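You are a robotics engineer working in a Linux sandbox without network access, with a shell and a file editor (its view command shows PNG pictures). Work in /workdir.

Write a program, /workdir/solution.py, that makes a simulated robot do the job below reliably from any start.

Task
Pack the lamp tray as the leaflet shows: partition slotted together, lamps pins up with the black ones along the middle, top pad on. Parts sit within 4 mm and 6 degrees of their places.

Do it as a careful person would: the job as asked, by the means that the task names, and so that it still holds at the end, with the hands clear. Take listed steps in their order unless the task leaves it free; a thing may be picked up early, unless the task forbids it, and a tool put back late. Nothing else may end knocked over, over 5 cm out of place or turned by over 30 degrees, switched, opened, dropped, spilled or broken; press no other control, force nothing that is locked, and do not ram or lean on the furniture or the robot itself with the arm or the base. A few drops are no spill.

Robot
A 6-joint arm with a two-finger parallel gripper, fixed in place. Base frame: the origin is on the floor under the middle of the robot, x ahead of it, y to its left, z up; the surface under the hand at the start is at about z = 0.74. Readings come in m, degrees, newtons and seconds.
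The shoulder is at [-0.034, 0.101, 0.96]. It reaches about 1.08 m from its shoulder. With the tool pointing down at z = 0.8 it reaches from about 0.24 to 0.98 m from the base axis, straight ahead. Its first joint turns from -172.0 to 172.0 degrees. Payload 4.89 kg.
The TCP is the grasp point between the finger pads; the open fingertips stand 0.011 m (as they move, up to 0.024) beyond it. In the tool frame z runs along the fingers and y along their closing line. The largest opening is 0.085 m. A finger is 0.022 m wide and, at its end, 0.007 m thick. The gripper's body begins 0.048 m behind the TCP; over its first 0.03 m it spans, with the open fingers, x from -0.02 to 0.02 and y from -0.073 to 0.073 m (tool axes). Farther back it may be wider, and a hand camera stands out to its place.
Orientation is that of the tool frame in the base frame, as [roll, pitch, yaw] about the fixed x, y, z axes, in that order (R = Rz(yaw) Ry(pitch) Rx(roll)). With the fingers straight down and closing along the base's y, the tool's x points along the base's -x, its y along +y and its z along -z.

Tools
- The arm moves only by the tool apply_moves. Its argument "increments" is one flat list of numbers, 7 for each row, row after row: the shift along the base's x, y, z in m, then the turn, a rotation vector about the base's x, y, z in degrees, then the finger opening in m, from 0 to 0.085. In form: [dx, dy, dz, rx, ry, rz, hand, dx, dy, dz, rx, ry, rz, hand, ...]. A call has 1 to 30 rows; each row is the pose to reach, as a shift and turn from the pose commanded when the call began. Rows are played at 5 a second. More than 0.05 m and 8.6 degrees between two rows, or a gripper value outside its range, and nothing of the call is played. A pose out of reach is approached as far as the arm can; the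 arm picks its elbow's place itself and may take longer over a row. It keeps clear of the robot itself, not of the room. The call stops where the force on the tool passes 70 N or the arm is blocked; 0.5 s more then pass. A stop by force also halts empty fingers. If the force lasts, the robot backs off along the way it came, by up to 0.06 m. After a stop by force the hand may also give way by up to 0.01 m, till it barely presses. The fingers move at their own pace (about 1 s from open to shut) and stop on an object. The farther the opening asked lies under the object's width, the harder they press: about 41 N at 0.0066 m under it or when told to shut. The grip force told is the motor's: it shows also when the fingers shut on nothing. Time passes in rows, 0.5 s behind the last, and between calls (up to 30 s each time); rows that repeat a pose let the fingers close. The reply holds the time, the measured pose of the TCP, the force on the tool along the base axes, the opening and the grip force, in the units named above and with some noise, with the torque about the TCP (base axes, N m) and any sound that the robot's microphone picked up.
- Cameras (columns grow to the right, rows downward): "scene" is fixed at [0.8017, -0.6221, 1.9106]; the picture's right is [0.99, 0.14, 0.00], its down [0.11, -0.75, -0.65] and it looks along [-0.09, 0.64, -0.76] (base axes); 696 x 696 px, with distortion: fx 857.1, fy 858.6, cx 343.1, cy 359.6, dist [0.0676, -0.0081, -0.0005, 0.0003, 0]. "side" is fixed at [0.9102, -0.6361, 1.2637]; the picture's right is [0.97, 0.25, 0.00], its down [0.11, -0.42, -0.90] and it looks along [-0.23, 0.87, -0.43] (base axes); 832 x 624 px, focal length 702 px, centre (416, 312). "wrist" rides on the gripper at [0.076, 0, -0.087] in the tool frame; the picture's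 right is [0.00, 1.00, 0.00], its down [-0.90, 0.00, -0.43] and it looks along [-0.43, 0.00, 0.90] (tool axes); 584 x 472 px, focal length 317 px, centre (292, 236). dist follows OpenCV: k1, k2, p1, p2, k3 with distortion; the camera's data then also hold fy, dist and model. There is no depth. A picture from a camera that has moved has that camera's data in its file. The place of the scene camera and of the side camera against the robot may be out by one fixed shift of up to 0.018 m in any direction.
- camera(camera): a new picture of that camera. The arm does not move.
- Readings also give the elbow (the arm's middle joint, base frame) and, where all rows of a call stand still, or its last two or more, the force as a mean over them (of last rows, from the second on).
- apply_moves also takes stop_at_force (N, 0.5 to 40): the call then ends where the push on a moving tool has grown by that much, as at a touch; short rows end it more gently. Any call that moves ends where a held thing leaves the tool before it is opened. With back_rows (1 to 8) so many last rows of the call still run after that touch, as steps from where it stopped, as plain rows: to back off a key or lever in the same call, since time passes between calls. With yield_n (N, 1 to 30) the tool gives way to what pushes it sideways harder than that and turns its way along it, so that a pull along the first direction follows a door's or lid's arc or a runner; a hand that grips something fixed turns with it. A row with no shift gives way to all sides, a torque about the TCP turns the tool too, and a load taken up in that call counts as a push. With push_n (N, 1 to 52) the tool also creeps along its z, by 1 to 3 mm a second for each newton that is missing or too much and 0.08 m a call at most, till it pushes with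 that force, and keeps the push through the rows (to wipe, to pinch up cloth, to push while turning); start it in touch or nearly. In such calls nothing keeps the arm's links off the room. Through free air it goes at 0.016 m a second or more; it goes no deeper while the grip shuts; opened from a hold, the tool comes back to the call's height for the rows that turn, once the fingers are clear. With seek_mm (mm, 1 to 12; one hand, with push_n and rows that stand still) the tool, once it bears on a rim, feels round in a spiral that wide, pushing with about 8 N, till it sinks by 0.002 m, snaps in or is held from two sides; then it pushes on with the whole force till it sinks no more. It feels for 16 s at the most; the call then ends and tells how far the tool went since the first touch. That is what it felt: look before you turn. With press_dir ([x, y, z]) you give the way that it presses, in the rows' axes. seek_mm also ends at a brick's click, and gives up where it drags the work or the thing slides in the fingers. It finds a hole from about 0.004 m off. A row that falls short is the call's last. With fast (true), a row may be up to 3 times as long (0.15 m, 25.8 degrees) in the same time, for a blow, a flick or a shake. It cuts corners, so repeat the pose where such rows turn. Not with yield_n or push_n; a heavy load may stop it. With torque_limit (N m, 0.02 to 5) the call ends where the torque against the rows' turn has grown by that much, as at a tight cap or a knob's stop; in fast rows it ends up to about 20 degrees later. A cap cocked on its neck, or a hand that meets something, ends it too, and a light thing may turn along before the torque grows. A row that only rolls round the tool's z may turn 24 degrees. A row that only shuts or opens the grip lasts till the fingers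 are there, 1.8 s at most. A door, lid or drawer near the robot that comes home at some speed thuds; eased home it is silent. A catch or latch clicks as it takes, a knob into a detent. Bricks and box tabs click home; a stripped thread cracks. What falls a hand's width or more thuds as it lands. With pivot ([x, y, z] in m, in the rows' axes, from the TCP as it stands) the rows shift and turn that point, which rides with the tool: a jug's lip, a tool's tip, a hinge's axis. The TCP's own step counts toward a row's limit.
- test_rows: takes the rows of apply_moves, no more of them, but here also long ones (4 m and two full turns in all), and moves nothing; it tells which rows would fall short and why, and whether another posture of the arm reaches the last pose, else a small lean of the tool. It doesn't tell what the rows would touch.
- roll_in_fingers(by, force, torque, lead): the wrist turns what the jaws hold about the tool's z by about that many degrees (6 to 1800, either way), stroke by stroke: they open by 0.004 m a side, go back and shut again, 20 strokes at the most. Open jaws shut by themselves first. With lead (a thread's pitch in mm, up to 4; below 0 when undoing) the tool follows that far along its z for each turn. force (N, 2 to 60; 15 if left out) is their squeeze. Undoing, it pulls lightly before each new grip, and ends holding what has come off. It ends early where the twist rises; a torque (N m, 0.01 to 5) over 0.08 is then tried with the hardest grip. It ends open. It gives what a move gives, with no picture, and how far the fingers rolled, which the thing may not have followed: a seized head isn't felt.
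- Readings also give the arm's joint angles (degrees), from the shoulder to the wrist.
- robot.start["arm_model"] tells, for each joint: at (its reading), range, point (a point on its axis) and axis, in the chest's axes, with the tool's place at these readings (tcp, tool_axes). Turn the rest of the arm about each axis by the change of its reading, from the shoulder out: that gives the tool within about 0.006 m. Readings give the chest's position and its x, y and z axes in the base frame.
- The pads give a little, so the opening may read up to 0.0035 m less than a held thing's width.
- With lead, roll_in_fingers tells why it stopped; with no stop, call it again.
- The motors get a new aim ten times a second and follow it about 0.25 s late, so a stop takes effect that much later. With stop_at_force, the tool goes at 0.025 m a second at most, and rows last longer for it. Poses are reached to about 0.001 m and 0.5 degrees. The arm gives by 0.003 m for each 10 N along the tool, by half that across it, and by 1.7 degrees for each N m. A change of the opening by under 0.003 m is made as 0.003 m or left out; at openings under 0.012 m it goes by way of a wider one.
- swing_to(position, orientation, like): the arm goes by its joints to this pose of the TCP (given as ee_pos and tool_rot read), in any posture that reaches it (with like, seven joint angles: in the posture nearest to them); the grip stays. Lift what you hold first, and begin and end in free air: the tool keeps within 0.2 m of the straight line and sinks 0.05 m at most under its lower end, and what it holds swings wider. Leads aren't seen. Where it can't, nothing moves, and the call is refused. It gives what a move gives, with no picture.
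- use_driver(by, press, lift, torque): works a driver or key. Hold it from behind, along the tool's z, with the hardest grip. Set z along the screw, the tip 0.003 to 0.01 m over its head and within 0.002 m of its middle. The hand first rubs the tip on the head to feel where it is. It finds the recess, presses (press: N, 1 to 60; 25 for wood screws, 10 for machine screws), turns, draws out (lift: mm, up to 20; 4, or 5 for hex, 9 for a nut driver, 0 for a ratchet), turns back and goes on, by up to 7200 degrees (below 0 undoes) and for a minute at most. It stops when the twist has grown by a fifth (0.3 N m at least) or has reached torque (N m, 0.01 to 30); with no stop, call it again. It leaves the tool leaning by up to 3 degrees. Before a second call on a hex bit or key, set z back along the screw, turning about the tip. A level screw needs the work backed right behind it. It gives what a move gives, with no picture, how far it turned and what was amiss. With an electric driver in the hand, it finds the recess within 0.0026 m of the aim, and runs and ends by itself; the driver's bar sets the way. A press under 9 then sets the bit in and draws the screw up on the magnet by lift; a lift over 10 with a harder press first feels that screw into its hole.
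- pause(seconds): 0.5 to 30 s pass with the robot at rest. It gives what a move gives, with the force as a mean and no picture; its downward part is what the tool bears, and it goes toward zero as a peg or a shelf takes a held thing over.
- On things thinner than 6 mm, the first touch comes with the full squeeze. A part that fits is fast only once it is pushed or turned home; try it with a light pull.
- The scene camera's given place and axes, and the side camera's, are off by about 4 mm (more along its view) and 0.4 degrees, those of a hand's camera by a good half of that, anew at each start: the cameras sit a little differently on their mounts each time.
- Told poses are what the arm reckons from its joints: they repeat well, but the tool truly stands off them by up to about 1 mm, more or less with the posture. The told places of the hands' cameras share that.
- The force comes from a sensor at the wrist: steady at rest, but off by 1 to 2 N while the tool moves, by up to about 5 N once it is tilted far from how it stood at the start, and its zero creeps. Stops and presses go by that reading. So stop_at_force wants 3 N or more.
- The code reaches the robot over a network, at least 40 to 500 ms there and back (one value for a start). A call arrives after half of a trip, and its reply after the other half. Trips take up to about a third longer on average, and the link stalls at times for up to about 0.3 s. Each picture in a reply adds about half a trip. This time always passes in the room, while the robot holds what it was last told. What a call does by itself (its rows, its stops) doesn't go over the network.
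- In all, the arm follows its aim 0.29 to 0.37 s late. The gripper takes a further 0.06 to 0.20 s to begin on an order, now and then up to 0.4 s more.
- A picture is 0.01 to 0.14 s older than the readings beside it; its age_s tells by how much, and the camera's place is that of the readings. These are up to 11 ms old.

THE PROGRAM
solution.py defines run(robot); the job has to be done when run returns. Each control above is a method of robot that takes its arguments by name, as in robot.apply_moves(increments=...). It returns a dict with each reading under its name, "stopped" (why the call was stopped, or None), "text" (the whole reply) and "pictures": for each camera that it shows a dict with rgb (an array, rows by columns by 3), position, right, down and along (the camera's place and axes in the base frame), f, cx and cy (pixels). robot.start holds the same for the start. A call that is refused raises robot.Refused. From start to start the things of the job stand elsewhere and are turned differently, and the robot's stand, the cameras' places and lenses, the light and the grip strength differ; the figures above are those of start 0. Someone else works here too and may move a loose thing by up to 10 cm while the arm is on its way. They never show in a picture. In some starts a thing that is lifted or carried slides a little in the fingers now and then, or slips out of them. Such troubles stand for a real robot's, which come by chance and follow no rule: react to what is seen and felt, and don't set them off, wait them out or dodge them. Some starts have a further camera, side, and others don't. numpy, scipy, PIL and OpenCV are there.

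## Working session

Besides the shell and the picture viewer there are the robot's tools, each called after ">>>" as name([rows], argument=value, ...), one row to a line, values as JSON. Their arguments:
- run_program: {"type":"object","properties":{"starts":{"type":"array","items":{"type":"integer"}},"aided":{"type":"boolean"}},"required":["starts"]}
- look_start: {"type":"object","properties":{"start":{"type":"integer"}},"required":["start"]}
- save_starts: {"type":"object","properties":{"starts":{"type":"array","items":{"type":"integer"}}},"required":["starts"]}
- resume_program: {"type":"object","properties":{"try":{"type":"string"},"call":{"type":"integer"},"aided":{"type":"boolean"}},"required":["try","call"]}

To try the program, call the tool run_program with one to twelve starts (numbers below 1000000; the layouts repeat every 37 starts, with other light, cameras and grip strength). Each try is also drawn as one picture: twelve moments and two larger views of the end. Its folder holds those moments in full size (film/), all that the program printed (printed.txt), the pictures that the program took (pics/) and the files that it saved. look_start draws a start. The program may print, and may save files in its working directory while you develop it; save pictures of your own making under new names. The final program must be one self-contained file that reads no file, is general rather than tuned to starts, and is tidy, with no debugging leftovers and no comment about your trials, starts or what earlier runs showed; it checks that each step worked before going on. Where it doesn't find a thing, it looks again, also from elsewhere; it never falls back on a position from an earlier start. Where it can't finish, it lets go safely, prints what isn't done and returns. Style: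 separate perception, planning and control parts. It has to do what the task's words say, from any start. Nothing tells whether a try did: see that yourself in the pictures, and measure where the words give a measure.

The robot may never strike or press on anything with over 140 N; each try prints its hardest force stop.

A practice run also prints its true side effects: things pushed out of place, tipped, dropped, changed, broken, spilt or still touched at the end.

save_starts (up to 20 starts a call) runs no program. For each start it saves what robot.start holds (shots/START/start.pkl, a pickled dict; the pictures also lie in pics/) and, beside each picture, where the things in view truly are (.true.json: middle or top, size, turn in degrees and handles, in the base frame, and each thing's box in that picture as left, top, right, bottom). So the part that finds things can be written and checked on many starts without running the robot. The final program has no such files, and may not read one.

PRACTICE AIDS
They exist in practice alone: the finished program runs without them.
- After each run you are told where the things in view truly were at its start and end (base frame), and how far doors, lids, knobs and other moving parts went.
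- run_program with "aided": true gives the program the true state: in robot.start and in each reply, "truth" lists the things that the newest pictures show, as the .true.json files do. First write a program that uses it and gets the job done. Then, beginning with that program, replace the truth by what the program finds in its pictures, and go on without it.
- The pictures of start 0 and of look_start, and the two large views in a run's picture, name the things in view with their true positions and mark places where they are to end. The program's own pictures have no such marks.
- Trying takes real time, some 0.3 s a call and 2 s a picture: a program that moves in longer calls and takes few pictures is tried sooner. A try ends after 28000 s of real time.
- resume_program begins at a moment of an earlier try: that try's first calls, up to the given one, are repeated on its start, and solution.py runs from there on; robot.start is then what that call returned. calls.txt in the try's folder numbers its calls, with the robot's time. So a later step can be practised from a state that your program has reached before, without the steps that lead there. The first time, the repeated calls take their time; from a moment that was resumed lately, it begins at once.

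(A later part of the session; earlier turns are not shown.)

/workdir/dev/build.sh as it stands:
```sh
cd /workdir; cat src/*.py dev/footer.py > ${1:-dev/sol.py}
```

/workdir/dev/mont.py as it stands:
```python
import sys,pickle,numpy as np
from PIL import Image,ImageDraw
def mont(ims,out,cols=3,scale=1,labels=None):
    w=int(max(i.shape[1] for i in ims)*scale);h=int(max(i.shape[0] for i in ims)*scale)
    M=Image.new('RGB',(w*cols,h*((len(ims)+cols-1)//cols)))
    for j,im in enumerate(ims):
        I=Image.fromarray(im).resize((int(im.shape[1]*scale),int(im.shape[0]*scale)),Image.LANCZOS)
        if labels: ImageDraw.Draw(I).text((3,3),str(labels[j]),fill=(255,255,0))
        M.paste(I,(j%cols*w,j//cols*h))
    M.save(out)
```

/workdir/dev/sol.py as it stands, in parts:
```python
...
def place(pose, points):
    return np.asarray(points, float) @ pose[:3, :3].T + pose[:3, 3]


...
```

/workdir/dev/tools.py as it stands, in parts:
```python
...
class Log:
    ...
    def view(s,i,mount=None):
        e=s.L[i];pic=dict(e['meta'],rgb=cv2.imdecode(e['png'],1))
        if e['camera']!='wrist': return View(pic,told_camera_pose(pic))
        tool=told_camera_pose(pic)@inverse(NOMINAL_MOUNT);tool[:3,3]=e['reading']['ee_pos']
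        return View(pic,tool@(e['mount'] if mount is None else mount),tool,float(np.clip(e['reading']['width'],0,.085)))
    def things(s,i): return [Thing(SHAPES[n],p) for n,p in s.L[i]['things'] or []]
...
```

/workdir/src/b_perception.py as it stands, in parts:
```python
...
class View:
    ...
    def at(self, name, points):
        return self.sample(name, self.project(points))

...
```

>>> run_program(starts=[40,43,47,48,49,50,51,52,53,54,55,56])

```text
start 40: the program ran to its end; ended at 909 s after 414 calls; force stops 0; side effects: none; picture: runs/010_start40/film.png
truly, at the start (base frame, m): lamp tray middle [0.736, 0.07, 0.764], turned -46.0 degrees; long partition strip middle [0.907, -0.184, 0.766], turned -43.0 degrees; long partition strip middle [0.93, -0.159, 0.766], turned -43.0 degrees; short partition strip middle [0.838, -0.259, 0.766], turned -43.0 degrees; short partition strip middle [0.861, -0.234, 0.766], turned -43.0 degrees; short partition strip middle [0.884, -0.209, 0.766], turned -43.0 degrees; white spot lamp middle [0.5, 0.182, 0.769], turned -55.0 degrees; white spot lamp middle [0.336, 0.233, 0.769], turned -180.0 degrees; white spot lamp middle [0.799, 0.236, 0.769], turned -3.0 degrees; white spot lamp middle [0.648, 0.471, 0.769], turned 150.0 degrees; black spot lamp middle [0.44, 0.108, 0.769], turned -83.0 degrees; black spot lamp middle [0.595, -0.028, 0.769], turned 173.0 degrees; black spot lamp middle [0.628, 0.279, 0.769], turned 39.0 degrees; black spot lamp middle [0.594, 0.398, 0.769], turned -60.0 degrees; white spot lamp middle [0.41, 0.3, 0.769], turned -140.0 degrees; white spot lamp middle [0.59, 0.201, 0.769], turned 34.0 degrees
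truly, at the end (base frame, m): lamp tray middle [0.735, 0.069, 0.764], turned -46.0 degrees; long partition strip middle [0.715, 0.049, 0.762], turned -46.0 degrees; long partition strip middle [0.756, 0.088, 0.762], turned -46.0 degrees; short partition strip middle [0.775, 0.027, 0.762], turned 44.0 degrees; short partition strip middle [0.696, 0.11, 0.762], turned 44.0 degrees; short partition strip middle [0.735, 0.069, 0.762], turned 44.0 degrees; white spot lamp middle [0.836, 0.046, 0.773], turned -47.0 degrees; white spot lamp middle [0.753, -0.032, 0.773], turned 135.0 degrees; white spot lamp middle [0.716, 0.17, 0.773], turned -46.0 degrees; white spot lamp middle [0.714, 0.009, 0.773], turned 133.0 degrees; black spot lamp middle [0.794, 0.007, 0.773], turned -45.0 degrees; black spot lamp middle [0.675, 0.132, 0.773], turned 136.0 degrees; black spot lamp middle [0.715, 0.09, 0.773], turned -44.0 degrees; black spot lamp middle [0.755, 0.048, 0.773], turned -46.0 degrees; white spot lamp middle [0.675, 0.05, 0.773], turned 134.0 degrees; white spot lamp middle [0.756, 0.129, 0.773], turned -46.0 degrees
                                                                                                                                                                                                                                                                                                                                                                                                                                                                                                                                                                                                                                                                                                                                                                                                                                                                                                                                                                                                                                                                                                                                                                                                                                                                                                              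                                                                                                                                                                                                                                                                                                                                                                                                                                                                                                                                                                                                                                                                                                                                                                                                                                                                                                                                                                                                                                                                                                                                                                                                                       
SUMMARY packed 18 events []
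cpu 21.22355771 calls 414 pics 92

start 43: the program ran to its end; ended at 853 s after 419 calls; force stops 0; side effects: none; picture: runs/010_start43/film.png
truly, at the start (base frame, m): lamp tray middle [0.675, 0.081, 0.764], turned -32.0 degrees; long partition strip middle [0.936, -0.127, 0.766], turned -49.0 degrees; long partition strip middle [0.962, -0.105, 0.766], turned -49.0 degrees; short partition strip middle [0.86, -0.194, 0.766], turned -49.0 degrees; short partition strip middle [0.885, -0.172, 0.766], turned -49.0 degrees; short partition strip middle [0.911, -0.15, 0.766], turned -49.0 degrees; white spot lamp middle [0.442, 0.194, 0.769], turned -7.0 degrees; white spot lamp middle [0.381, 0.259, 0.769], turned -167.0 degrees; white spot lamp middle [0.551, 0.218, 0.769], turned -135.0 degrees; white spot lamp middle [0.633, 0.386, 0.769], turned -165.0 degrees; black spot lamp middle [0.42, 0.365, 0.769], turned -30.0 degrees; black spot lamp middle [0.577, 0.328, 0.769], turned -51.0 degrees; black spot lamp middle [0.734, 0.543, 0.769], turned -102.0 degrees; black spot lamp middle [0.693, 0.301, 0.769], turned -136.0 degrees; white spot lamp middle [0.479, 0.289, 0.769], turned 161.0 degrees; white spot lamp middle [0.477, 0.423, 0.769], turned -153.0 degrees
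truly, at the end (base frame, m): lamp tray middle [0.676, 0.08, 0.764], turned -31.0 degrees; long partition strip middle [0.661, 0.056, 0.762], turned -32.0 degrees; long partition strip middle [0.691, 0.104, 0.762], turned -32.0 degrees; short partition strip middle [0.725, 0.05, 0.762], turned 59.0 degrees; short partition strip middle [0.628, 0.11, 0.762], turned 58.0 degrees; short partition strip middle [0.676, 0.08, 0.762], turned 58.0 degrees; white spot lamp middle [0.682, 0.143, 0.773], turned -31.0 degrees; white spot lamp middle [0.622, 0.046, 0.773], turned 150.0 degrees; white spot lamp middle [0.634, 0.174, 0.773], turned 148.0 degrees; white spot lamp middle [0.779, 0.084, 0.773], turned 151.0 degrees; black spot lamp middle [0.7, 0.065, 0.773], turned -31.0 degrees; black spot lamp middle [0.652, 0.095, 0.773], turned -33.0 degrees; black spot lamp middle [0.748, 0.034, 0.773], turned -33.0 degrees; black spot lamp middle [0.603, 0.124, 0.773], turned 149.0 degrees; white spot lamp middle [0.73, 0.113, 0.773], turned 149.0 degrees; white spot lamp middle [0.67, 0.016, 0.773], turned 149.0 degrees
                                                                                                                                                                                                                                                                                                                                                                                                                                                                                                                                                                                                                                                                                                                                                                                                                                                                                                                                                                                                                                                                                                                                                                                                                                                                                                                   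                                                                                                                                                                                                                                                                                                                                                                                                                                                                                                                                                                                                                                                                                                                                                                                                                                                                                                                                                                                                                                                                                                                                                                  
SUMMARY packed 18 events ['SLIPPED long strip 30 345', 'AGAIN long strip']
cpu 24.220458811 calls 419 pics 98

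start 47: the program ran to its end; ended at 929 s after 414 calls; force stops 0; side effects: none; picture: runs/010_start47/film.png
truly, at the start (base frame, m): lamp tray middle [0.619, 0.191, 0.764], turned -45.0 degrees; long partition strip middle [0.82, -0.097, 0.766], turned -45.0 degrees; long partition strip middle [0.845, -0.073, 0.766], turned -45.0 degrees; short partition strip middle [0.748, -0.168, 0.766], turned -45.0 degrees; short partition strip middle [0.772, -0.145, 0.766], turned -45.0 degrees; short partition strip middle [0.796, -0.121, 0.766], turned -45.0 degrees; white spot lamp middle [0.534, 0.036, 0.769], turned 148.0 degrees; white spot lamp middle [0.487, 0.095, 0.769], turned -37.0 degrees; white spot lamp middle [0.487, 0.325, 0.769], turned -137.0 degrees; white spot lamp middle [0.401, 0.302, 0.769], turned -125.0 degrees; black spot lamp middle [0.332, 0.249, 0.769], turned -81.0 degrees; black spot lamp middle [0.318, 0.408, 0.769], turned 13.0 degrees; black spot lamp middle [0.425, 0.163, 0.769], turned -166.0 degrees; black spot lamp middle [0.572, 0.54, 0.769], turned 124.0 degrees; white spot lamp middle [0.263, 0.314, 0.769], turned 23.0 degrees; white spot lamp middle [0.501, 0.477, 0.769], turned -160.0 degrees
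truly, at the end (base frame, m): lamp tray middle [0.619, 0.191, 0.764], turned -45.0 degrees; long partition strip middle [0.599, 0.171, 0.762], turned -45.0 degrees; long partition strip middle [0.639, 0.212, 0.762], turned -45.0 degrees; short partition strip middle [0.659, 0.151, 0.762], turned 45.0 degrees; short partition strip middle [0.578, 0.232, 0.762], turned 45.0 degrees; short partition strip middle [0.619, 0.192, 0.762], turned 45.0 degrees; white spot lamp middle [0.638, 0.252, 0.773], turned 135.0 degrees; white spot lamp middle [0.599, 0.292, 0.773], turned -46.0 degrees; white spot lamp middle [0.679, 0.212, 0.773], turned 136.0 degrees; white spot lamp middle [0.719, 0.171, 0.773], turned 135.0 degrees; black spot lamp middle [0.599, 0.211, 0.773], turned -44.0 degrees; black spot lamp middle [0.638, 0.171, 0.773], turned -46.0 degrees; black spot lamp middle [0.558, 0.252, 0.773], turned 135.0 degrees; black spot lamp middle [0.68, 0.13, 0.773], turned 135.0 degrees; white spot lamp middle [0.598, 0.131, 0.773], turned -44.0 degrees; white spot lamp middle [0.557, 0.171, 0.773], turned 137.0 degrees
                                                                                                                                                                                                                                                                                                                                                                                                                                                                                                                                                                                                                                                                                                                                                                                                                                                                                                                                                                                                                                                                                                                                                                                                                                                                                                             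                                                                                                                                                                                                                                                                                                                                                                                                                                                                                                                                                                                                                                                                                                                                                                                                                                                                                                                                                                                                                                                                                                                                                                                                                       
SUMMARY packed 18 events []
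cpu 24.037123128 calls 414 pics 95

start 48: the program ran to its end; ended at 1026 s after 484 calls; force stops 0; side effects: none; picture: runs/010_start48/film.png
truly, at the start (base frame, m): lamp tray middle [0.705, 0.263, 0.764], turned -43.0 degrees; long partition strip middle [0.846, 0.009, 0.766], turned -51.0 degrees; long partition strip middle [0.872, 0.03, 0.766], turned -51.0 degrees; short partition strip middle [0.766, -0.055, 0.766], turned -51.0 degrees; short partition strip middle [0.793, -0.034, 0.766], turned -51.0 degrees; short partition strip middle [0.819, -0.012, 0.766], turned -51.0 degrees; white spot lamp middle [0.608, 0.115, 0.769], turned -72.0 degrees; white spot lamp middle [0.4, 0.38, 0.769], turned -133.0 degrees; white spot lamp middle [0.812, 0.37, 0.769], turned 9.0 degrees; white spot lamp middle [0.56, 0.18, 0.769], turned -54.0 degrees; black spot lamp middle [0.458, 0.284, 0.769], turned -33.0 degrees; black spot lamp middle [0.321, 0.404, 0.769], turned -40.0 degrees; black spot lamp middle [0.572, 0.373, 0.769], turned 60.0 degrees; black spot lamp middle [0.642, 0.564, 0.769], turned 127.0 degrees; white spot lamp middle [0.464, 0.433, 0.769], turned 137.0 degrees; white spot lamp middle [0.455, 0.533, 0.769], turned -174.0 degrees
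truly, at the end (base frame, m): lamp tray middle [0.705, 0.262, 0.764], turned -42.0 degrees; long partition strip middle [0.685, 0.24, 0.762], turned -42.0 degrees; long partition strip middle [0.724, 0.282, 0.762], turned -42.0 degrees; short partition strip middle [0.747, 0.223, 0.762], turned 48.0 degrees; short partition strip middle [0.663, 0.3, 0.762], turned 48.0 degrees; short partition strip middle [0.704, 0.261, 0.762], turned 47.0 degrees; white spot lamp middle [0.68, 0.361, 0.773], turned -45.0 degrees; white spot lamp middle [0.645, 0.239, 0.773], turned 136.0 degrees; white spot lamp middle [0.807, 0.246, 0.773], turned -41.0 degrees; white spot lamp middle [0.723, 0.323, 0.773], turned -42.0 degrees; black spot lamp middle [0.683, 0.281, 0.773], turned -43.0 degrees; black spot lamp middle [0.768, 0.203, 0.773], turned -46.0 degrees; black spot lamp middle [0.642, 0.319, 0.773], turned -43.0 degrees; black spot lamp middle [0.726, 0.242, 0.773], turned 137.0 degrees; white spot lamp middle [0.604, 0.277, 0.773], turned 136.0 degrees; white spot lamp middle [0.73, 0.161, 0.773], turned 138.0 degrees
                                                                                                                                                                                                                                                                                                                                                                                                                                                                                                                                                                                                                                                                                                                                                                                                                                                                                                                                                                                                                                                                                                                                                                                                                                                                                                                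                                                                                                                                                                                                                                                                                                                                                                                                                                                                                                                                                                                                                                                                                                                                                                                                                                                                                                                                                                                                                   
SUMMARY packed 18 events ['SLIPPED short strip 30 360', 'AGAIN short strip', 'SLIPPED short strip 29 360', 'AGAIN short strip', 'SLIPPED white lamp 76 230', 'AGAIN white lamp', 'NOTFOUND white lamp', 'REGRIP white lamp']
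cpu 24.96923853 calls 484 pics 120

start 49: the program ran to its end; ended at 977 s after 429 calls; force stops 0; side effects: none; picture: runs/010_start49/film.png
truly, at the start (base frame, m): lamp tray middle [0.742, 0.233, 0.764], turned -45.0 degrees; long partition strip middle [0.868, -0.022, 0.766], turned -47.0 degrees; long partition strip middle [0.893, 0.001, 0.766], turned -47.0 degrees; short partition strip middle [0.792, -0.091, 0.766], turned -47.0 degrees; short partition strip middle [0.817, -0.068, 0.766], turned -47.0 degrees; short partition strip middle [0.843, -0.045, 0.766], turned -47.0 degrees; white spot lamp middle [0.517, 0.226, 0.769], turned 57.0 degrees; white spot lamp middle [0.301, 0.354, 0.769], turned -12.0 degrees; white spot lamp middle [0.613, 0.16, 0.769], turned 88.0 degrees; white spot lamp middle [0.546, 0.419, 0.769], turned -85.0 degrees; black spot lamp middle [0.46, 0.316, 0.769], turned -47.0 degrees; black spot lamp middle [0.406, 0.436, 0.769], turned -19.0 degrees; black spot lamp middle [0.583, 0.329, 0.769], turned -21.0 degrees; black spot lamp middle [0.613, 0.483, 0.769], turned 103.0 degrees; white spot lamp middle [0.665, 0.411, 0.769], turned 44.0 degrees; white spot lamp middle [0.539, 0.562, 0.769], turned -164.0 degrees
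truly, at the end (base frame, m): lamp tray middle [0.742, 0.233, 0.764], turned -45.0 degrees; long partition strip middle [0.722, 0.213, 0.762], turned -45.0 degrees; long partition strip middle [0.762, 0.253, 0.762], turned -45.0 degrees; short partition strip middle [0.782, 0.192, 0.762], turned 45.0 degrees; short partition strip middle [0.702, 0.274, 0.762], turned 45.0 degrees; short partition strip middle [0.742, 0.233, 0.762], turned 45.0 degrees; white spot lamp middle [0.843, 0.213, 0.773], turned 134.0 degrees; white spot lamp middle [0.763, 0.133, 0.773], turned -46.0 degrees; white spot lamp middle [0.762, 0.293, 0.773], turned 135.0 degrees; white spot lamp middle [0.64, 0.253, 0.773], turned -45.0 degrees; black spot lamp middle [0.762, 0.212, 0.773], turned -46.0 degrees; black spot lamp middle [0.803, 0.172, 0.773], turned -46.0 degrees; black spot lamp middle [0.682, 0.292, 0.773], turned -45.0 degrees; black spot lamp middle [0.722, 0.253, 0.773], turned 133.0 degrees; white spot lamp middle [0.803, 0.253, 0.773], turned -45.0 degrees; white spot lamp middle [0.722, 0.172, 0.773], turned 134.0 degrees
                                                                                                                                                                                                                                                                                                                                                                                                                                                                                                                                                                                                                                                                                                                                                                                                                                                                                                                                                                                                                                                                                                                                                                                                                                                                                                            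                                                                                                                                                                                                                                                                                                                                                                                                                                                                                                                                                                                                                                                                                                                                                                                                                                                                                                                                                                                                                                                                                                                                                                      
SUMMARY packed 18 events ['NOTFOUND white lamp', 'SHORT 4', 'REGRIP top pad']
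cpu 24.057000281 calls 429 pics 99

start 50: the program ran to its end; ended at 770 s after 402 calls; force stops 0; side effects: none; picture: runs/010_start50/film.png
truly, at the start (base frame, m): lamp tray middle [0.826, 0.175, 0.764], turned -34.0 degrees; long partition strip middle [0.963, -0.112, 0.766], turned -40.0 degrees; long partition strip middle [0.985, -0.086, 0.766], turned -40.0 degrees; short partition strip middle [0.898, -0.191, 0.766], turned -40.0 degrees; short partition strip middle [0.92, -0.165, 0.766], turned -40.0 degrees; short partition strip middle [0.942, -0.139, 0.766], turned -40.0 degrees; white spot lamp middle [0.752, -0.009, 0.769], turned 85.0 degrees; white spot lamp middle [0.421, 0.289, 0.769], turned -177.0 degrees; white spot lamp middle [0.605, 0.077, 0.769], turned 72.0 degrees; white spot lamp middle [0.636, 0.534, 0.769], turned 83.0 degrees; black spot lamp middle [0.582, 0.178, 0.769], turned -37.0 degrees; black spot lamp middle [0.52, 0.38, 0.769], turned 20.0 degrees; black spot lamp middle [0.673, 0.285, 0.769], turned 56.0 degrees; black spot lamp middle [0.535, 0.279, 0.769], turned 138.0 degrees; white spot lamp middle [0.501, 0.217, 0.769], turned 135.0 degrees; white spot lamp middle [0.625, 0.401, 0.769], turned 74.0 degrees
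truly, at the end (base frame, m): lamp tray middle [0.826, 0.175, 0.764], turned -34.0 degrees; long partition strip middle [0.81, 0.151, 0.762], turned -34.0 degrees; long partition strip middle [0.842, 0.198, 0.762], turned -34.0 degrees; short partition strip middle [0.873, 0.142, 0.762], turned 56.0 degrees; short partition strip middle [0.778, 0.207, 0.762], turned 56.0 degrees; short partition strip middle [0.826, 0.174, 0.762], turned 56.0 degrees; white spot lamp middle [0.787, 0.269, 0.773], turned 142.0 degrees; white spot lamp middle [0.864, 0.079, 0.773], turned 147.0 degrees; white spot lamp middle [0.834, 0.237, 0.773], turned 146.0 degrees; white spot lamp middle [0.817, 0.112, 0.773], turned -36.0 degrees; black spot lamp middle [0.801, 0.19, 0.773], turned -34.0 degrees; black spot lamp middle [0.896, 0.126, 0.773], turned -33.0 degrees; black spot lamp middle [0.754, 0.222, 0.773], turned -35.0 degrees; black spot lamp middle [0.849, 0.158, 0.773], turned 146.0 degrees; white spot lamp middle [0.723, 0.176, 0.773], turned 146.0 degrees; white spot lamp middle [0.881, 0.206, 0.773], turned -33.0 degrees
                                                                                                                                                                                                                                                                                                                                                                                                                                                                                                                                                                                                                                                                                                                                                                                                                                                                                                                                                                                                                                                                                                                                                                                                                                                                                                             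                                                                                                                                                                                                                                                                                                                                                                                                                                                                                                                                                                                                                                                                                                                                                                                                                                                                                                                                                                                                                                                                                                                                                                                                                       
SUMMARY packed 18 events []
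cpu 21.544870476 calls 402 pics 93

start 51: the program ran to its end; ended at 976 s after 445 calls; force stops 0; side effects: none; picture: runs/010_start51/film.png
truly, at the start (base frame, m): lamp tray middle [0.591, 0.013, 0.764], turned 56.0 degrees; long partition strip middle [0.768, -0.154, 0.766], turned -48.0 degrees; long partition strip middle [0.793, -0.131, 0.766], turned -48.0 degrees; short partition strip middle [0.693, -0.223, 0.766], turned -48.0 degrees; short partition strip middle [0.718, -0.2, 0.766], turned -48.0 degrees; short partition strip middle [0.743, -0.177, 0.766], turned -48.0 degrees; white spot lamp middle [0.409, 0.084, 0.769], turned 153.0 degrees; white spot lamp middle [0.467, 0.16, 0.769], turned 126.0 degrees; white spot lamp middle [0.751, 0.152, 0.769], turned 108.0 degrees; white spot lamp middle [0.623, 0.543, 0.769], turned 113.0 degrees; black spot lamp middle [0.329, 0.21, 0.769], turned 178.0 degrees; black spot lamp middle [0.329, 0.351, 0.769], turned -71.0 degrees; black spot lamp middle [0.469, 0.372, 0.769], turned -76.0 degrees; black spot lamp middle [0.669, 0.217, 0.769], turned 93.0 degrees; white spot lamp middle [0.399, 0.421, 0.769], turned 46.0 degrees; white spot lamp middle [0.563, 0.253, 0.769], turned -153.0 degrees
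truly, at the end (base frame, m): lamp tray middle [0.592, 0.012, 0.764], turned 56.0 degrees; long partition strip middle [0.568, 0.028, 0.762], turned 56.0 degrees; long partition strip middle [0.615, -0.004, 0.762], turned 56.0 degrees; short partition strip middle [0.559, -0.035, 0.762], turned -34.0 degrees; short partition strip middle [0.624, 0.059, 0.762], turned -34.0 degrees; short partition strip middle [0.592, 0.013, 0.762], turned -34.0 degrees; white spot lamp middle [0.655, 0.004, 0.773], turned 56.0 degrees; white spot lamp middle [0.687, 0.051, 0.773], turned 54.0 degrees; white spot lamp middle [0.59, -0.09, 0.773], turned 56.0 degrees; white spot lamp middle [0.496, -0.027, 0.773], turned 58.0 degrees; black spot lamp middle [0.608, 0.037, 0.773], turned 53.0 degrees; black spot lamp middle [0.544, -0.058, 0.773], turned -123.0 degrees; black spot lamp middle [0.575, -0.011, 0.773], turned -122.0 degrees; black spot lamp middle [0.64, 0.083, 0.773], turned 56.0 degrees; white spot lamp middle [0.529, 0.021, 0.773], turned 56.0 degrees; white spot lamp middle [0.623, -0.043, 0.773], turned -124.0 degrees
                                                                                                                                                                                                                                                                                                                                                                                                                                                                                                                                                                                                                                                                                                                                                                                                                                                                                                                                                                                                                                                                                                                                                                                                                                                                                                           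                                                                                                                                                                                                                                                                                                                                                                                                                                                                                                                                                                                                                                                                                                                                                                                                                                                                                                                                                                                                                                                                                                                         
SUMMARY packed 18 events ['NOPICK white lamp', 'NOTFOUND white lamp', 'SHORT 17', 'SHORT 16', 'SHORT 16', 'SHORT 16']
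cpu 23.119865139999998 calls 445 pics 99

start 52: the program ran to its end; ended at 1066 s after 479 calls; force stops 0; side effects: none; picture: runs/010_start52/film.png
truly, at the start (base frame, m): lamp tray middle [0.785, 0.163, 0.764], turned -42.0 degrees; long partition strip middle [0.889, -0.107, 0.766], turned -53.0 degrees; long partition strip middle [0.916, -0.086, 0.766], turned -53.0 degrees; short partition strip middle [0.808, -0.168, 0.766], turned -53.0 degrees; short partition strip middle [0.835, -0.147, 0.766], turned -53.0 degrees; short partition strip middle [0.862, -0.127, 0.766], turned -53.0 degrees; white spot lamp middle [0.564, 0.109, 0.769], turned -107.0 degrees; white spot lamp middle [0.375, 0.332, 0.769], turned 48.0 degrees; white spot lamp middle [0.709, -0.016, 0.769], turned 41.0 degrees; white spot lamp middle [0.647, 0.393, 0.769], turned -35.0 degrees; black spot lamp middle [0.645, 0.049, 0.769], turned -57.0 degrees; black spot lamp middle [0.46, 0.399, 0.769], turned -15.0 degrees; black spot lamp middle [0.448, 0.188, 0.769], turned -114.0 degrees; black spot lamp middle [0.63, 0.291, 0.769], turned -1.0 degrees; white spot lamp middle [0.511, 0.314, 0.769], turned 136.0 degrees; white spot lamp middle [0.406, 0.263, 0.769], turned -145.0 degrees
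truly, at the end (base frame, m): lamp tray middle [0.784, 0.162, 0.764], turned -41.0 degrees; long partition strip middle [0.766, 0.14, 0.762], turned -41.0 degrees; long partition strip middle [0.803, 0.184, 0.762], turned -41.0 degrees; short partition strip middle [0.827, 0.124, 0.762], turned 49.0 degrees; short partition strip middle [0.741, 0.2, 0.762], turned 49.0 degrees; short partition strip middle [0.784, 0.162, 0.762], turned 49.0 degrees; white spot lamp middle [0.8, 0.224, 0.773], turned -43.0 degrees; white spot lamp middle [0.724, 0.137, 0.773], turned -42.0 degrees; white spot lamp middle [0.758, 0.261, 0.773], turned 138.0 degrees; white spot lamp middle [0.682, 0.176, 0.773], turned -41.0 degrees; black spot lamp middle [0.719, 0.219, 0.773], turned -42.0 degrees; black spot lamp middle [0.848, 0.105, 0.773], turned -42.0 degrees; black spot lamp middle [0.805, 0.143, 0.773], turned -40.0 degrees; black spot lamp middle [0.763, 0.181, 0.773], turned -42.0 degrees; white spot lamp middle [0.886, 0.148, 0.773], turned 139.0 degrees; white spot lamp middle [0.768, 0.1, 0.773], turned 139.0 degrees
                                                                                                                                                                                                                                                                                                                                                                                                                                                                                                                                                                                                                                                                                                                                                                                                                                                                                                                                                                                                                                                                                                                                                                                                                                                                                                                  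                                                                                                                                                                                                                                                                                                                                                                                                                                                                                                                                                                                                                                                                                                                                                                                                                                                                                                                                                                                                                                                                                                                          
SUMMARY packed 18 events ['SHORT 5', 'SLIPPED white lamp 25 344', 'AGAIN white lamp', 'SHORT 5', 'REGRIP top pad']
cpu 45.521665223 calls 479 pics 117

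start 53: the program ran to its end; ended at 1016 s after 435 calls; force stops 0; side effects: none; picture: runs/010_start53/film.png
truly, at the start (base frame, m): lamp tray middle [0.742, 0.233, 0.764], turned -45.0 degrees; long partition strip middle [0.853, -0.016, 0.766], turned -57.0 degrees; long partition strip middle [0.882, 0.003, 0.766], turned -57.0 degrees; short partition strip middle [0.768, -0.071, 0.766], turned -57.0 degrees; short partition strip middle [0.796, -0.052, 0.766], turned -57.0 degrees; short partition strip middle [0.825, -0.034, 0.766], turned -57.0 degrees; white spot lamp middle [0.802, 0.383, 0.769], turned -172.0 degrees; white spot lamp middle [0.395, 0.408, 0.769], turned 63.0 degrees; white spot lamp middle [0.604, 0.104, 0.769], turned 64.0 degrees; white spot lamp middle [0.561, 0.496, 0.769], turned -57.0 degrees; black spot lamp middle [0.501, 0.21, 0.769], turned 18.0 degrees; black spot lamp middle [0.409, 0.303, 0.769], turned -154.0 degrees; black spot lamp middle [0.588, 0.397, 0.769], turned 49.0 degrees; black spot lamp middle [0.627, 0.565, 0.769], turned 17.0 degrees; white spot lamp middle [0.511, 0.321, 0.769], turned -127.0 degrees; white spot lamp middle [0.481, 0.461, 0.769], turned 123.0 degrees
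truly, at the end (base frame, m): lamp tray middle [0.743, 0.233, 0.764], turned -45.0 degrees; long partition strip middle [0.722, 0.213, 0.762], turned -45.0 degrees; long partition strip middle [0.763, 0.254, 0.762], turned -45.0 degrees; short partition strip middle [0.783, 0.193, 0.762], turned 45.0 degrees; short partition strip middle [0.702, 0.273, 0.762], turned 45.0 degrees; short partition strip middle [0.742, 0.233, 0.762], turned 46.0 degrees; white spot lamp middle [0.762, 0.295, 0.773], turned 135.0 degrees; white spot lamp middle [0.723, 0.173, 0.773], turned -44.0 degrees; white spot lamp middle [0.641, 0.252, 0.773], turned 138.0 degrees; white spot lamp middle [0.843, 0.214, 0.773], turned -45.0 degrees; black spot lamp middle [0.722, 0.254, 0.773], turned -45.0 degrees; black spot lamp middle [0.763, 0.213, 0.773], turned 136.0 degrees; black spot lamp middle [0.681, 0.293, 0.773], turned -45.0 degrees; black spot lamp middle [0.804, 0.174, 0.773], turned -44.0 degrees; white spot lamp middle [0.803, 0.254, 0.773], turned 135.0 degrees; white spot lamp middle [0.682, 0.212, 0.773], turned 134.0 degrees
                                                                                                                                                                                                                                                                                                                                                                                                                                                                                                                                                                                                                                                                                                                                                                                                                                                                                                                                                                                                                                                                                                                                                                                                                                                                                                           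                                                                                                                                                                                                                                                                                                                                                                                                                                                                                                                                                                                                                                                                                                                                                                                                                                                                                                                                                                                                                                                                                                                                                                                                   
SUMMARY packed 18 events ['NOTFOUND long strip']
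cpu 49.134021919 calls 435 pics 108

start 54: the program ran to its end; ended at 757 s after 398 calls; force stops 0; side effects: none; picture: runs/010_start54/film.png
truly, at the start (base frame, m): lamp tray middle [0.816, 0.164, 0.764], turned -43.0 degrees; long partition strip middle [0.975, -0.106, 0.766], turned -43.0 degrees; long partition strip middle [0.998, -0.081, 0.766], turned -43.0 degrees; short partition strip middle [0.906, -0.181, 0.766], turned -43.0 degrees; short partition strip middle [0.929, -0.156, 0.766], turned -43.0 degrees; short partition strip middle [0.952, -0.131, 0.766], turned -43.0 degrees; white spot lamp middle [0.551, 0.411, 0.769], turned -86.0 degrees; white spot lamp middle [0.459, 0.325, 0.769], turned -101.0 degrees; white spot lamp middle [0.638, 0.24, 0.769], turned -144.0 degrees; white spot lamp middle [0.774, 0.379, 0.769], turned -51.0 degrees; black spot lamp middle [0.545, 0.173, 0.769], turned -10.0 degrees; black spot lamp middle [0.828, 0.526, 0.769], turned 50.0 degrees; black spot lamp middle [0.641, 0.08, 0.769], turned -14.0 degrees; black spot lamp middle [0.765, 0.467, 0.769], turned 133.0 degrees; white spot lamp middle [0.496, 0.245, 0.769], turned 139.0 degrees; white spot lamp middle [0.648, 0.495, 0.769], turned 61.0 degrees
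truly, at the end (base frame, m): lamp tray middle [0.816, 0.164, 0.764], turned -43.0 degrees; long partition strip middle [0.796, 0.143, 0.762], turned -43.0 degrees; long partition strip middle [0.835, 0.185, 0.762], turned -43.0 degrees; short partition strip middle [0.858, 0.125, 0.762], turned 47.0 degrees; short partition strip middle [0.774, 0.203, 0.762], turned 47.0 degrees; short partition strip middle [0.815, 0.164, 0.762], turned 47.0 degrees; white spot lamp middle [0.756, 0.142, 0.773], turned -45.0 degrees; white spot lamp middle [0.839, 0.064, 0.773], turned 137.0 degrees; white spot lamp middle [0.833, 0.225, 0.773], turned 135.0 degrees; white spot lamp middle [0.876, 0.186, 0.773], turned -44.0 degrees; black spot lamp middle [0.753, 0.223, 0.773], turned -42.0 degrees; black spot lamp middle [0.879, 0.105, 0.773], turned 138.0 degrees; black spot lamp middle [0.794, 0.183, 0.773], turned -43.0 degrees; black spot lamp middle [0.836, 0.144, 0.773], turned 135.0 degrees; white spot lamp middle [0.714, 0.181, 0.773], turned 136.0 degrees; white spot lamp middle [0.796, 0.102, 0.773], turned -42.0 degrees
                                                                                                                                                                                                                                                                                                                                                                                                                                                                                                                                                                                                                                                                                                                                                                                                                                                                                                                                                                                                                                                                                                                                                                                                                                                                                                           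                                                                                                                                                                                                                                                                                                                                                                                                                                                                                                                                                                                                                                                                                                                                                                                                                                                                                                                                                                                                                                                                                                                                                                                                    
SUMMARY packed 18 events ['NOTFOUND white lamp']
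cpu 20.871039859 calls 398 pics 91

start 55: the program ran to its end; ended at 820 s after 410 calls; force stops 0; side effects: none; picture: runs/010_start55/film.png
truly, at the start (base frame, m): lamp tray middle [0.792, 0.098, 0.764], turned -46.0 degrees; long partition strip middle [0.972, -0.133, 0.766], turned -51.0 degrees; long partition strip middle [0.998, -0.112, 0.766], turned -51.0 degrees; short partition strip middle [0.892, -0.197, 0.766], turned -51.0 degrees; short partition strip middle [0.919, -0.176, 0.766], turned -51.0 degrees; short partition strip middle [0.945, -0.154, 0.766], turned -51.0 degrees; white spot lamp middle [0.614, 0.214, 0.769], turned -73.0 degrees; white spot lamp middle [0.502, 0.252, 0.769], turned -46.0 degrees; white spot lamp middle [0.711, -0.032, 0.769], turned -79.0 degrees; white spot lamp middle [0.876, 0.265, 0.769], turned -40.0 degrees; black spot lamp middle [0.527, 0.161, 0.769], turned -150.0 degrees; black spot lamp middle [0.403, 0.308, 0.769], turned -15.0 degrees; black spot lamp middle [0.708, 0.387, 0.769], turned 130.0 degrees; black spot lamp middle [0.629, 0.466, 0.769], turned 157.0 degrees; white spot lamp middle [0.599, 0.343, 0.769], turned 142.0 degrees; white spot lamp middle [0.515, 0.374, 0.769], turned -36.0 degrees
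truly, at the end (base frame, m): lamp tray middle [0.791, 0.097, 0.764], turned -45.0 degrees; long partition strip middle [0.771, 0.077, 0.762], turned -45.0 degrees; long partition strip middle [0.811, 0.117, 0.762], turned -45.0 degrees; short partition strip middle [0.832, 0.056, 0.762], turned 45.0 degrees; short partition strip middle [0.751, 0.137, 0.762], turned 45.0 degrees; short partition strip middle [0.791, 0.097, 0.762], turned 45.0 degrees; white spot lamp middle [0.892, 0.076, 0.773], turned -46.0 degrees; white spot lamp middle [0.731, 0.077, 0.773], turned -45.0 degrees; white spot lamp middle [0.772, 0.197, 0.773], turned -46.0 degrees; white spot lamp middle [0.811, 0.157, 0.773], turned -46.0 degrees; black spot lamp middle [0.731, 0.158, 0.773], turned 136.0 degrees; black spot lamp middle [0.851, 0.036, 0.773], turned -44.0 degrees; black spot lamp middle [0.77, 0.117, 0.773], turned 133.0 degrees; black spot lamp middle [0.811, 0.077, 0.773], turned 135.0 degrees; white spot lamp middle [0.691, 0.117, 0.773], turned 134.0 degrees; white spot lamp middle [0.771, 0.036, 0.773], turned -45.0 degrees
                                                                                                                                                                                                                                                                                                                                                                                                                                                                                                                                                                                                                                                                                                                                                                                                                                                                                                                                                                                                                                                                                                                                                                                                                                                                                                            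                                                                                                                                                                                                                                                                                                                                                                                                                                                                                                                                                                                                                                                                                                                                                                                                                                                                                                                                                                                                                                                                                                                                                                                                                        
SUMMARY packed 18 events []
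cpu 22.065591574 calls 410 pics 93

start 56: the program ran to its end; ended at 999 s after 489 calls; force stops 0; side effects: none; picture: runs/010_start56/film.png
truly, at the start (base frame, m): lamp tray middle [0.742, 0.092, 0.764], turned -45.0 degrees; long partition strip middle [0.845, -0.167, 0.766], turned -49.0 degrees; long partition strip middle [0.87, -0.145, 0.766], turned -49.0 degrees; short partition strip middle [0.767, -0.233, 0.766], turned -49.0 degrees; short partition strip middle [0.793, -0.211, 0.766], turned -49.0 degrees; short partition strip middle [0.819, -0.189, 0.766], turned -49.0 degrees; white spot lamp middle [0.697, -0.106, 0.769], turned 152.0 degrees; white spot lamp middle [0.57, 0.041, 0.769], turned 110.0 degrees; white spot lamp middle [0.54, 0.167, 0.769], turned -125.0 degrees; white spot lamp middle [0.487, 0.082, 0.769], turned -84.0 degrees; black spot lamp middle [0.415, 0.202, 0.769], turned -44.0 degrees; black spot lamp middle [0.348, 0.245, 0.769], turned 138.0 degrees; black spot lamp middle [0.889, 0.176, 0.769], turned -53.0 degrees; black spot lamp middle [0.608, 0.224, 0.769], turned -141.0 degrees; white spot lamp middle [0.621, -0.046, 0.769], turned -89.0 degrees; white spot lamp middle [0.652, 0.429, 0.769], turned 54.0 degrees
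truly, at the end (base frame, m): lamp tray middle [0.743, 0.092, 0.764], turned -45.0 degrees; long partition strip middle [0.723, 0.073, 0.762], turned -45.0 degrees; long partition strip middle [0.763, 0.113, 0.762], turned -45.0 degrees; short partition strip middle [0.783, 0.053, 0.762], turned 45.0 degrees; short partition strip middle [0.703, 0.133, 0.762], turned 45.0 degrees; short partition strip middle [0.743, 0.093, 0.762], turned 45.0 degrees; white spot lamp middle [0.804, 0.114, 0.773], turned 136.0 degrees; white spot lamp middle [0.763, 0.154, 0.773], turned 135.0 degrees; white spot lamp middle [0.844, 0.074, 0.773], turned 136.0 degrees; white spot lamp middle [0.683, 0.072, 0.773], turned -45.0 degrees; black spot lamp middle [0.764, 0.073, 0.773], turned -46.0 degrees; black spot lamp middle [0.805, 0.033, 0.773], turned 134.0 degrees; black spot lamp middle [0.682, 0.153, 0.773], turned -46.0 degrees; black spot lamp middle [0.723, 0.113, 0.773], turned 137.0 degrees; white spot lamp middle [0.722, 0.193, 0.773], turned -46.0 degrees; white spot lamp middle [0.764, -0.007, 0.773], turned -43.0 degrees
                                                                                                                                                                                                                                                                                                                                                                                                                                                                                                                                                                                                                                                                                                                                                                                                                                                                                                                                                                                                                                                                                                                                                                                                                                                                                                          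                                                                                                                                                                                                                                                                                                                                                                                                                                                                                                                                                                                                                                                                                                                                                                                                                                                                                                                                                                                                                                                                                                          
SUMMARY packed 18 events ['SHORT 7', 'SHORT 6', 'SHORT 7', 'SHORT 7', 'SHORT 6', 'SHORT 6', 'PUTBACK top pad', 'AGAIN top pad', 'SHORT 7']
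cpu 24.756394978 calls 489 pics 109
```

```bash
cd /workdir && cat > dev/ends.py <<'E'
import sys
from tools import *
n=int(sys.argv[1]);ims=[];lab=[]
for d in sorted(glob.glob(f'/workdir/runs/{n:03d}_start*')):
    k=d.split('start')[-1];L=Log(n,k);i=len(L)-1;v=L.view(i);tray=L.things(i)[0].pose
    xs,ys=np.meshgrid(np.arange(-.135,.135,.0007),np.arange(.1,-.1,-.0007))
    P=place(tray,np.dstack([xs,ys,np.full_like(xs,.05)]))
    ims.append(np.clip(v.at('colour',P),0,255).astype(np.uint8));lab.append(k)
mont(ims,'/workdir/v/a.png',4,1,labels=lab)
E
python3 dev/ends.py 10; for k in 56 49 52; do echo == $k; grep -v "^ *$" runs/010_start$k/printed.txt | awk '/pad Fit/{f=1} f' | grep -v "^PIC" | cut -c1-150 | head -24; done
```

```text
== 56
    pad Fit([1007.3 -74.9 739.4 | 0.0 0.0 131.0] 1.00 0.04mm)
    pad Fit([1007.2 -74.8 739.4 | 0.0 0.0 131.0] 0.99 0.03mm)
    above [-0.2 0.4 0.0 | 0.0 0.0 0.0] 1.0000 0.0000
    gripped 0.0059
    in hand [-0.1 0.1 0.4 | 0.0 0.2 0.1] 0.9559 0.0001
    tray [0.2 1.2 0.0 | 0.0 0.0 0.0] 1.0000 0.0001
STOP call 401 stopped in row 19: the force on the tool changed by as much as was asked; the commanded po [0.7402, 0.0907, 0.8283] [0.2, 0.8, 1.2] [0.0
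    lowered 0.0067 (1.2000 1.7000 2.3000) (0.0700 -0.0400 -0.0400)
    SHORT 7
    in hand [0.0 -0.1 0.0 | -0.4 -0.0 0.0] 0.9632 0.0001
    tray [-0.1 0.2 0.0 | 0.0 0.0 -0.0] 1.0000 0.0001
STOP call 408 stopped in row 19: the force on the tool changed by as much as was asked; the commanded po [0.7403, 0.0916, 0.8274] [0.2, 0.8, 0.3] [-0.
    lowered 0.0060 (0.5000 1.2000 0.9000) (-0.0500 0.1100 -0.0100)
    SHORT 6
    in hand [-0.0 -0.3 0.1 | -1.0 0.0 0.0] 0.9669 0.0001
    tray [0.0 0.1 0.0 | 0.0 0.0 0.1] 1.0000 0.0001
STOP call 415 stopped in row 18: the force on the tool changed by as much as was asked; the commanded po [0.7396, 0.0929, 0.8293] [0.2, 1.3, 1.4] [-0.
    lowered 0.0075 (0.0000 0.8000 1.2000) (-0.0200 0.0000 0.0200)
    SHORT 7
    in hand [0.0 -0.0 -0.0 | -0.0 -0.0 -0.0] 0.9669 0.0001
    tray [0.1 0.5 0.0 | 0.0 0.0 -0.0] 0.8519 0.0001
STOP call 423 stopped in row 19: the force on the tool changed by as much as was asked; the commanded po [0.7415, 0.0916, 0.8285] [0.3, 1.2, 1.2] [0.0
    lowered 0.0068 (0.3000 1.0000 0.7000) (0.0100 0.0600 0.0200)
    SHORT 7
== 49
    pad Fit([1061.3 62.0 739.2 | 0.0 0.0 49.5] 0.34 0.06mm)
    pad Fit([987.2 -24.6 739.2 | 0.0 0.0 49.4] 0.23 0.12mm)
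    pad Fit([978.4 96.3 739.2 | 0.0 0.0 139.4] 1.00 0.06mm)
    pad Fit([978.4 96.2 739.2 | 0.0 0.0 139.4] 1.00 0.03mm)
    above [0.0 0.0 0.0 | 0.0 0.0 -0.0] 1.0000 0.0000
    gripped 0.0059
    in hand [0.2 0.3 0.3 | 0.1 -0.2 0.1] 0.9632 0.0001
    tray [0.1 -0.3 0.0 | 0.0 0.0 -0.1] 0.7381 0.0001
STOP call 400 stopped in row 19: the force on the tool changed by as much as was asked; the commanded po [0.7404, 0.2303, 0.8249] [0.8, -0.8, 2.0] [-0
    lowered 0.0041 (-0.2000 -0.5000 2.7000) (-0.0900 -0.1300 -0.0300)
    SHORT 4
    tray [0.0 0.3 0.0 | 0.0 0.0 0.0] 0.8545 0.0000
    packed top pad [1.7 0.0 3.1 | -0.2 -1.9 0.4] 0.8984
    tray [-0.3 0.1 0.0 | 0.0 0.0 0.0] 0.8348 0.0000
    packed top pad [1.9 0.0 3.4 | -0.3 -1.9 0.4] 0.8861
    tray [0.4 -0.0 0.0 | 0.0 0.0 -0.0] 0.8345 0.0000
    packed top pad [1.8 -0.1 3.1 | 0.0 -2.0 0.4] 0.8909
    REGRIP top pad
    above [0.0 -0.0 0.0 | 0.0 -0.0 -0.0] 0.8940 0.0000
    gripped 0.0059
    in hand [0.2 0.1 0.3 | 0.3 0.2 0.3] 0.9399 0.0001
    tray [0.0 -0.0 0.0 | 0.0 0.0 0.0] 0.0000 1.0000
    lowered 0.0006 (-0.1000 0.6000 -1.1000) (-0.1000 0.0000 -0.0200)
    tray [-0.0 -0.4 0.0 | 0.0 0.0 0.1] 1.0000 0.0000
== 52
    pad Fit([1010.9 12.7 739.2 | 0.0 0.0 136.4] 0.99 0.05mm)
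    pad Fit([1010.8 12.9 739.2 | 0.0 0.0 136.4] 0.99 0.03mm)
    above [0.1 0.2 0.0 | 0.0 0.0 0.0] 1.0000 0.0000
    gripped 0.0060
    in hand [-0.0 0.1 0.6 | 0.0 -0.1 -0.1] 0.9522 0.0001
    tray [-0.3 1.1 0.0 | 0.0 0.0 0.1] 0.9048 0.0001
STOP call 451 stopped in row 19: the force on the tool changed by as much as was asked; the commanded po [0.7821, 0.1595, 0.8271] [-0.2, 0.8, 0.0] [-0
    lowered 0.0049 (-0.3000 0.8000 0.0000) (-0.1200 -0.0700 -0.0300)
    SHORT 5
    tray [0.5 -1.0 0.0 | 0.0 0.0 -0.1] 0.7933 0.0000
    packed top pad [0.1 2.2 3.3 | 2.6 0.1 0.3] 0.9875
    tray [-0.4 -0.5 0.0 | 0.0 0.0 -0.0] 0.8643 0.0000
    packed top pad [0.1 2.2 3.5 | 2.4 0.1 0.4] 0.9762
    tray [0.2 -0.0 0.0 | 0.0 0.0 0.1] 0.7967 0.0001
    packed top pad [0.1 2.2 4.2 | 2.9 0.5 0.2] 0.9490
    REGRIP top pad
    above [-0.3 -0.3 0.0 | 0.0 0.0 0.1] 0.9683 0.0000
    gripped 0.0060
    in hand [0.0 0.1 0.3 | 0.2 -0.1 0.2] 0.9178 0.0001
    tray [-0.0 -0.0 0.0 | 0.0 0.0 0.1] 1.0000 0.0030
    lowered 0.0003 (-0.5000 1.2000 0.7000) (-0.1700 -0.1000 0.0300)
    tray [0.1 0.1 0.0 | 0.0 0.0 -0.2] 1.0000 0.0000
    packed top pad [-0.2 -0.3 -0.6 | -0.3 0.2 0.1] 1.0000
SUMMARY packed 18 events ['SHORT 5', 'SLIPPED white lamp 25 344', 'AGAIN white lamp', 'SHORT 5', 'REGRIP top pad']
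```

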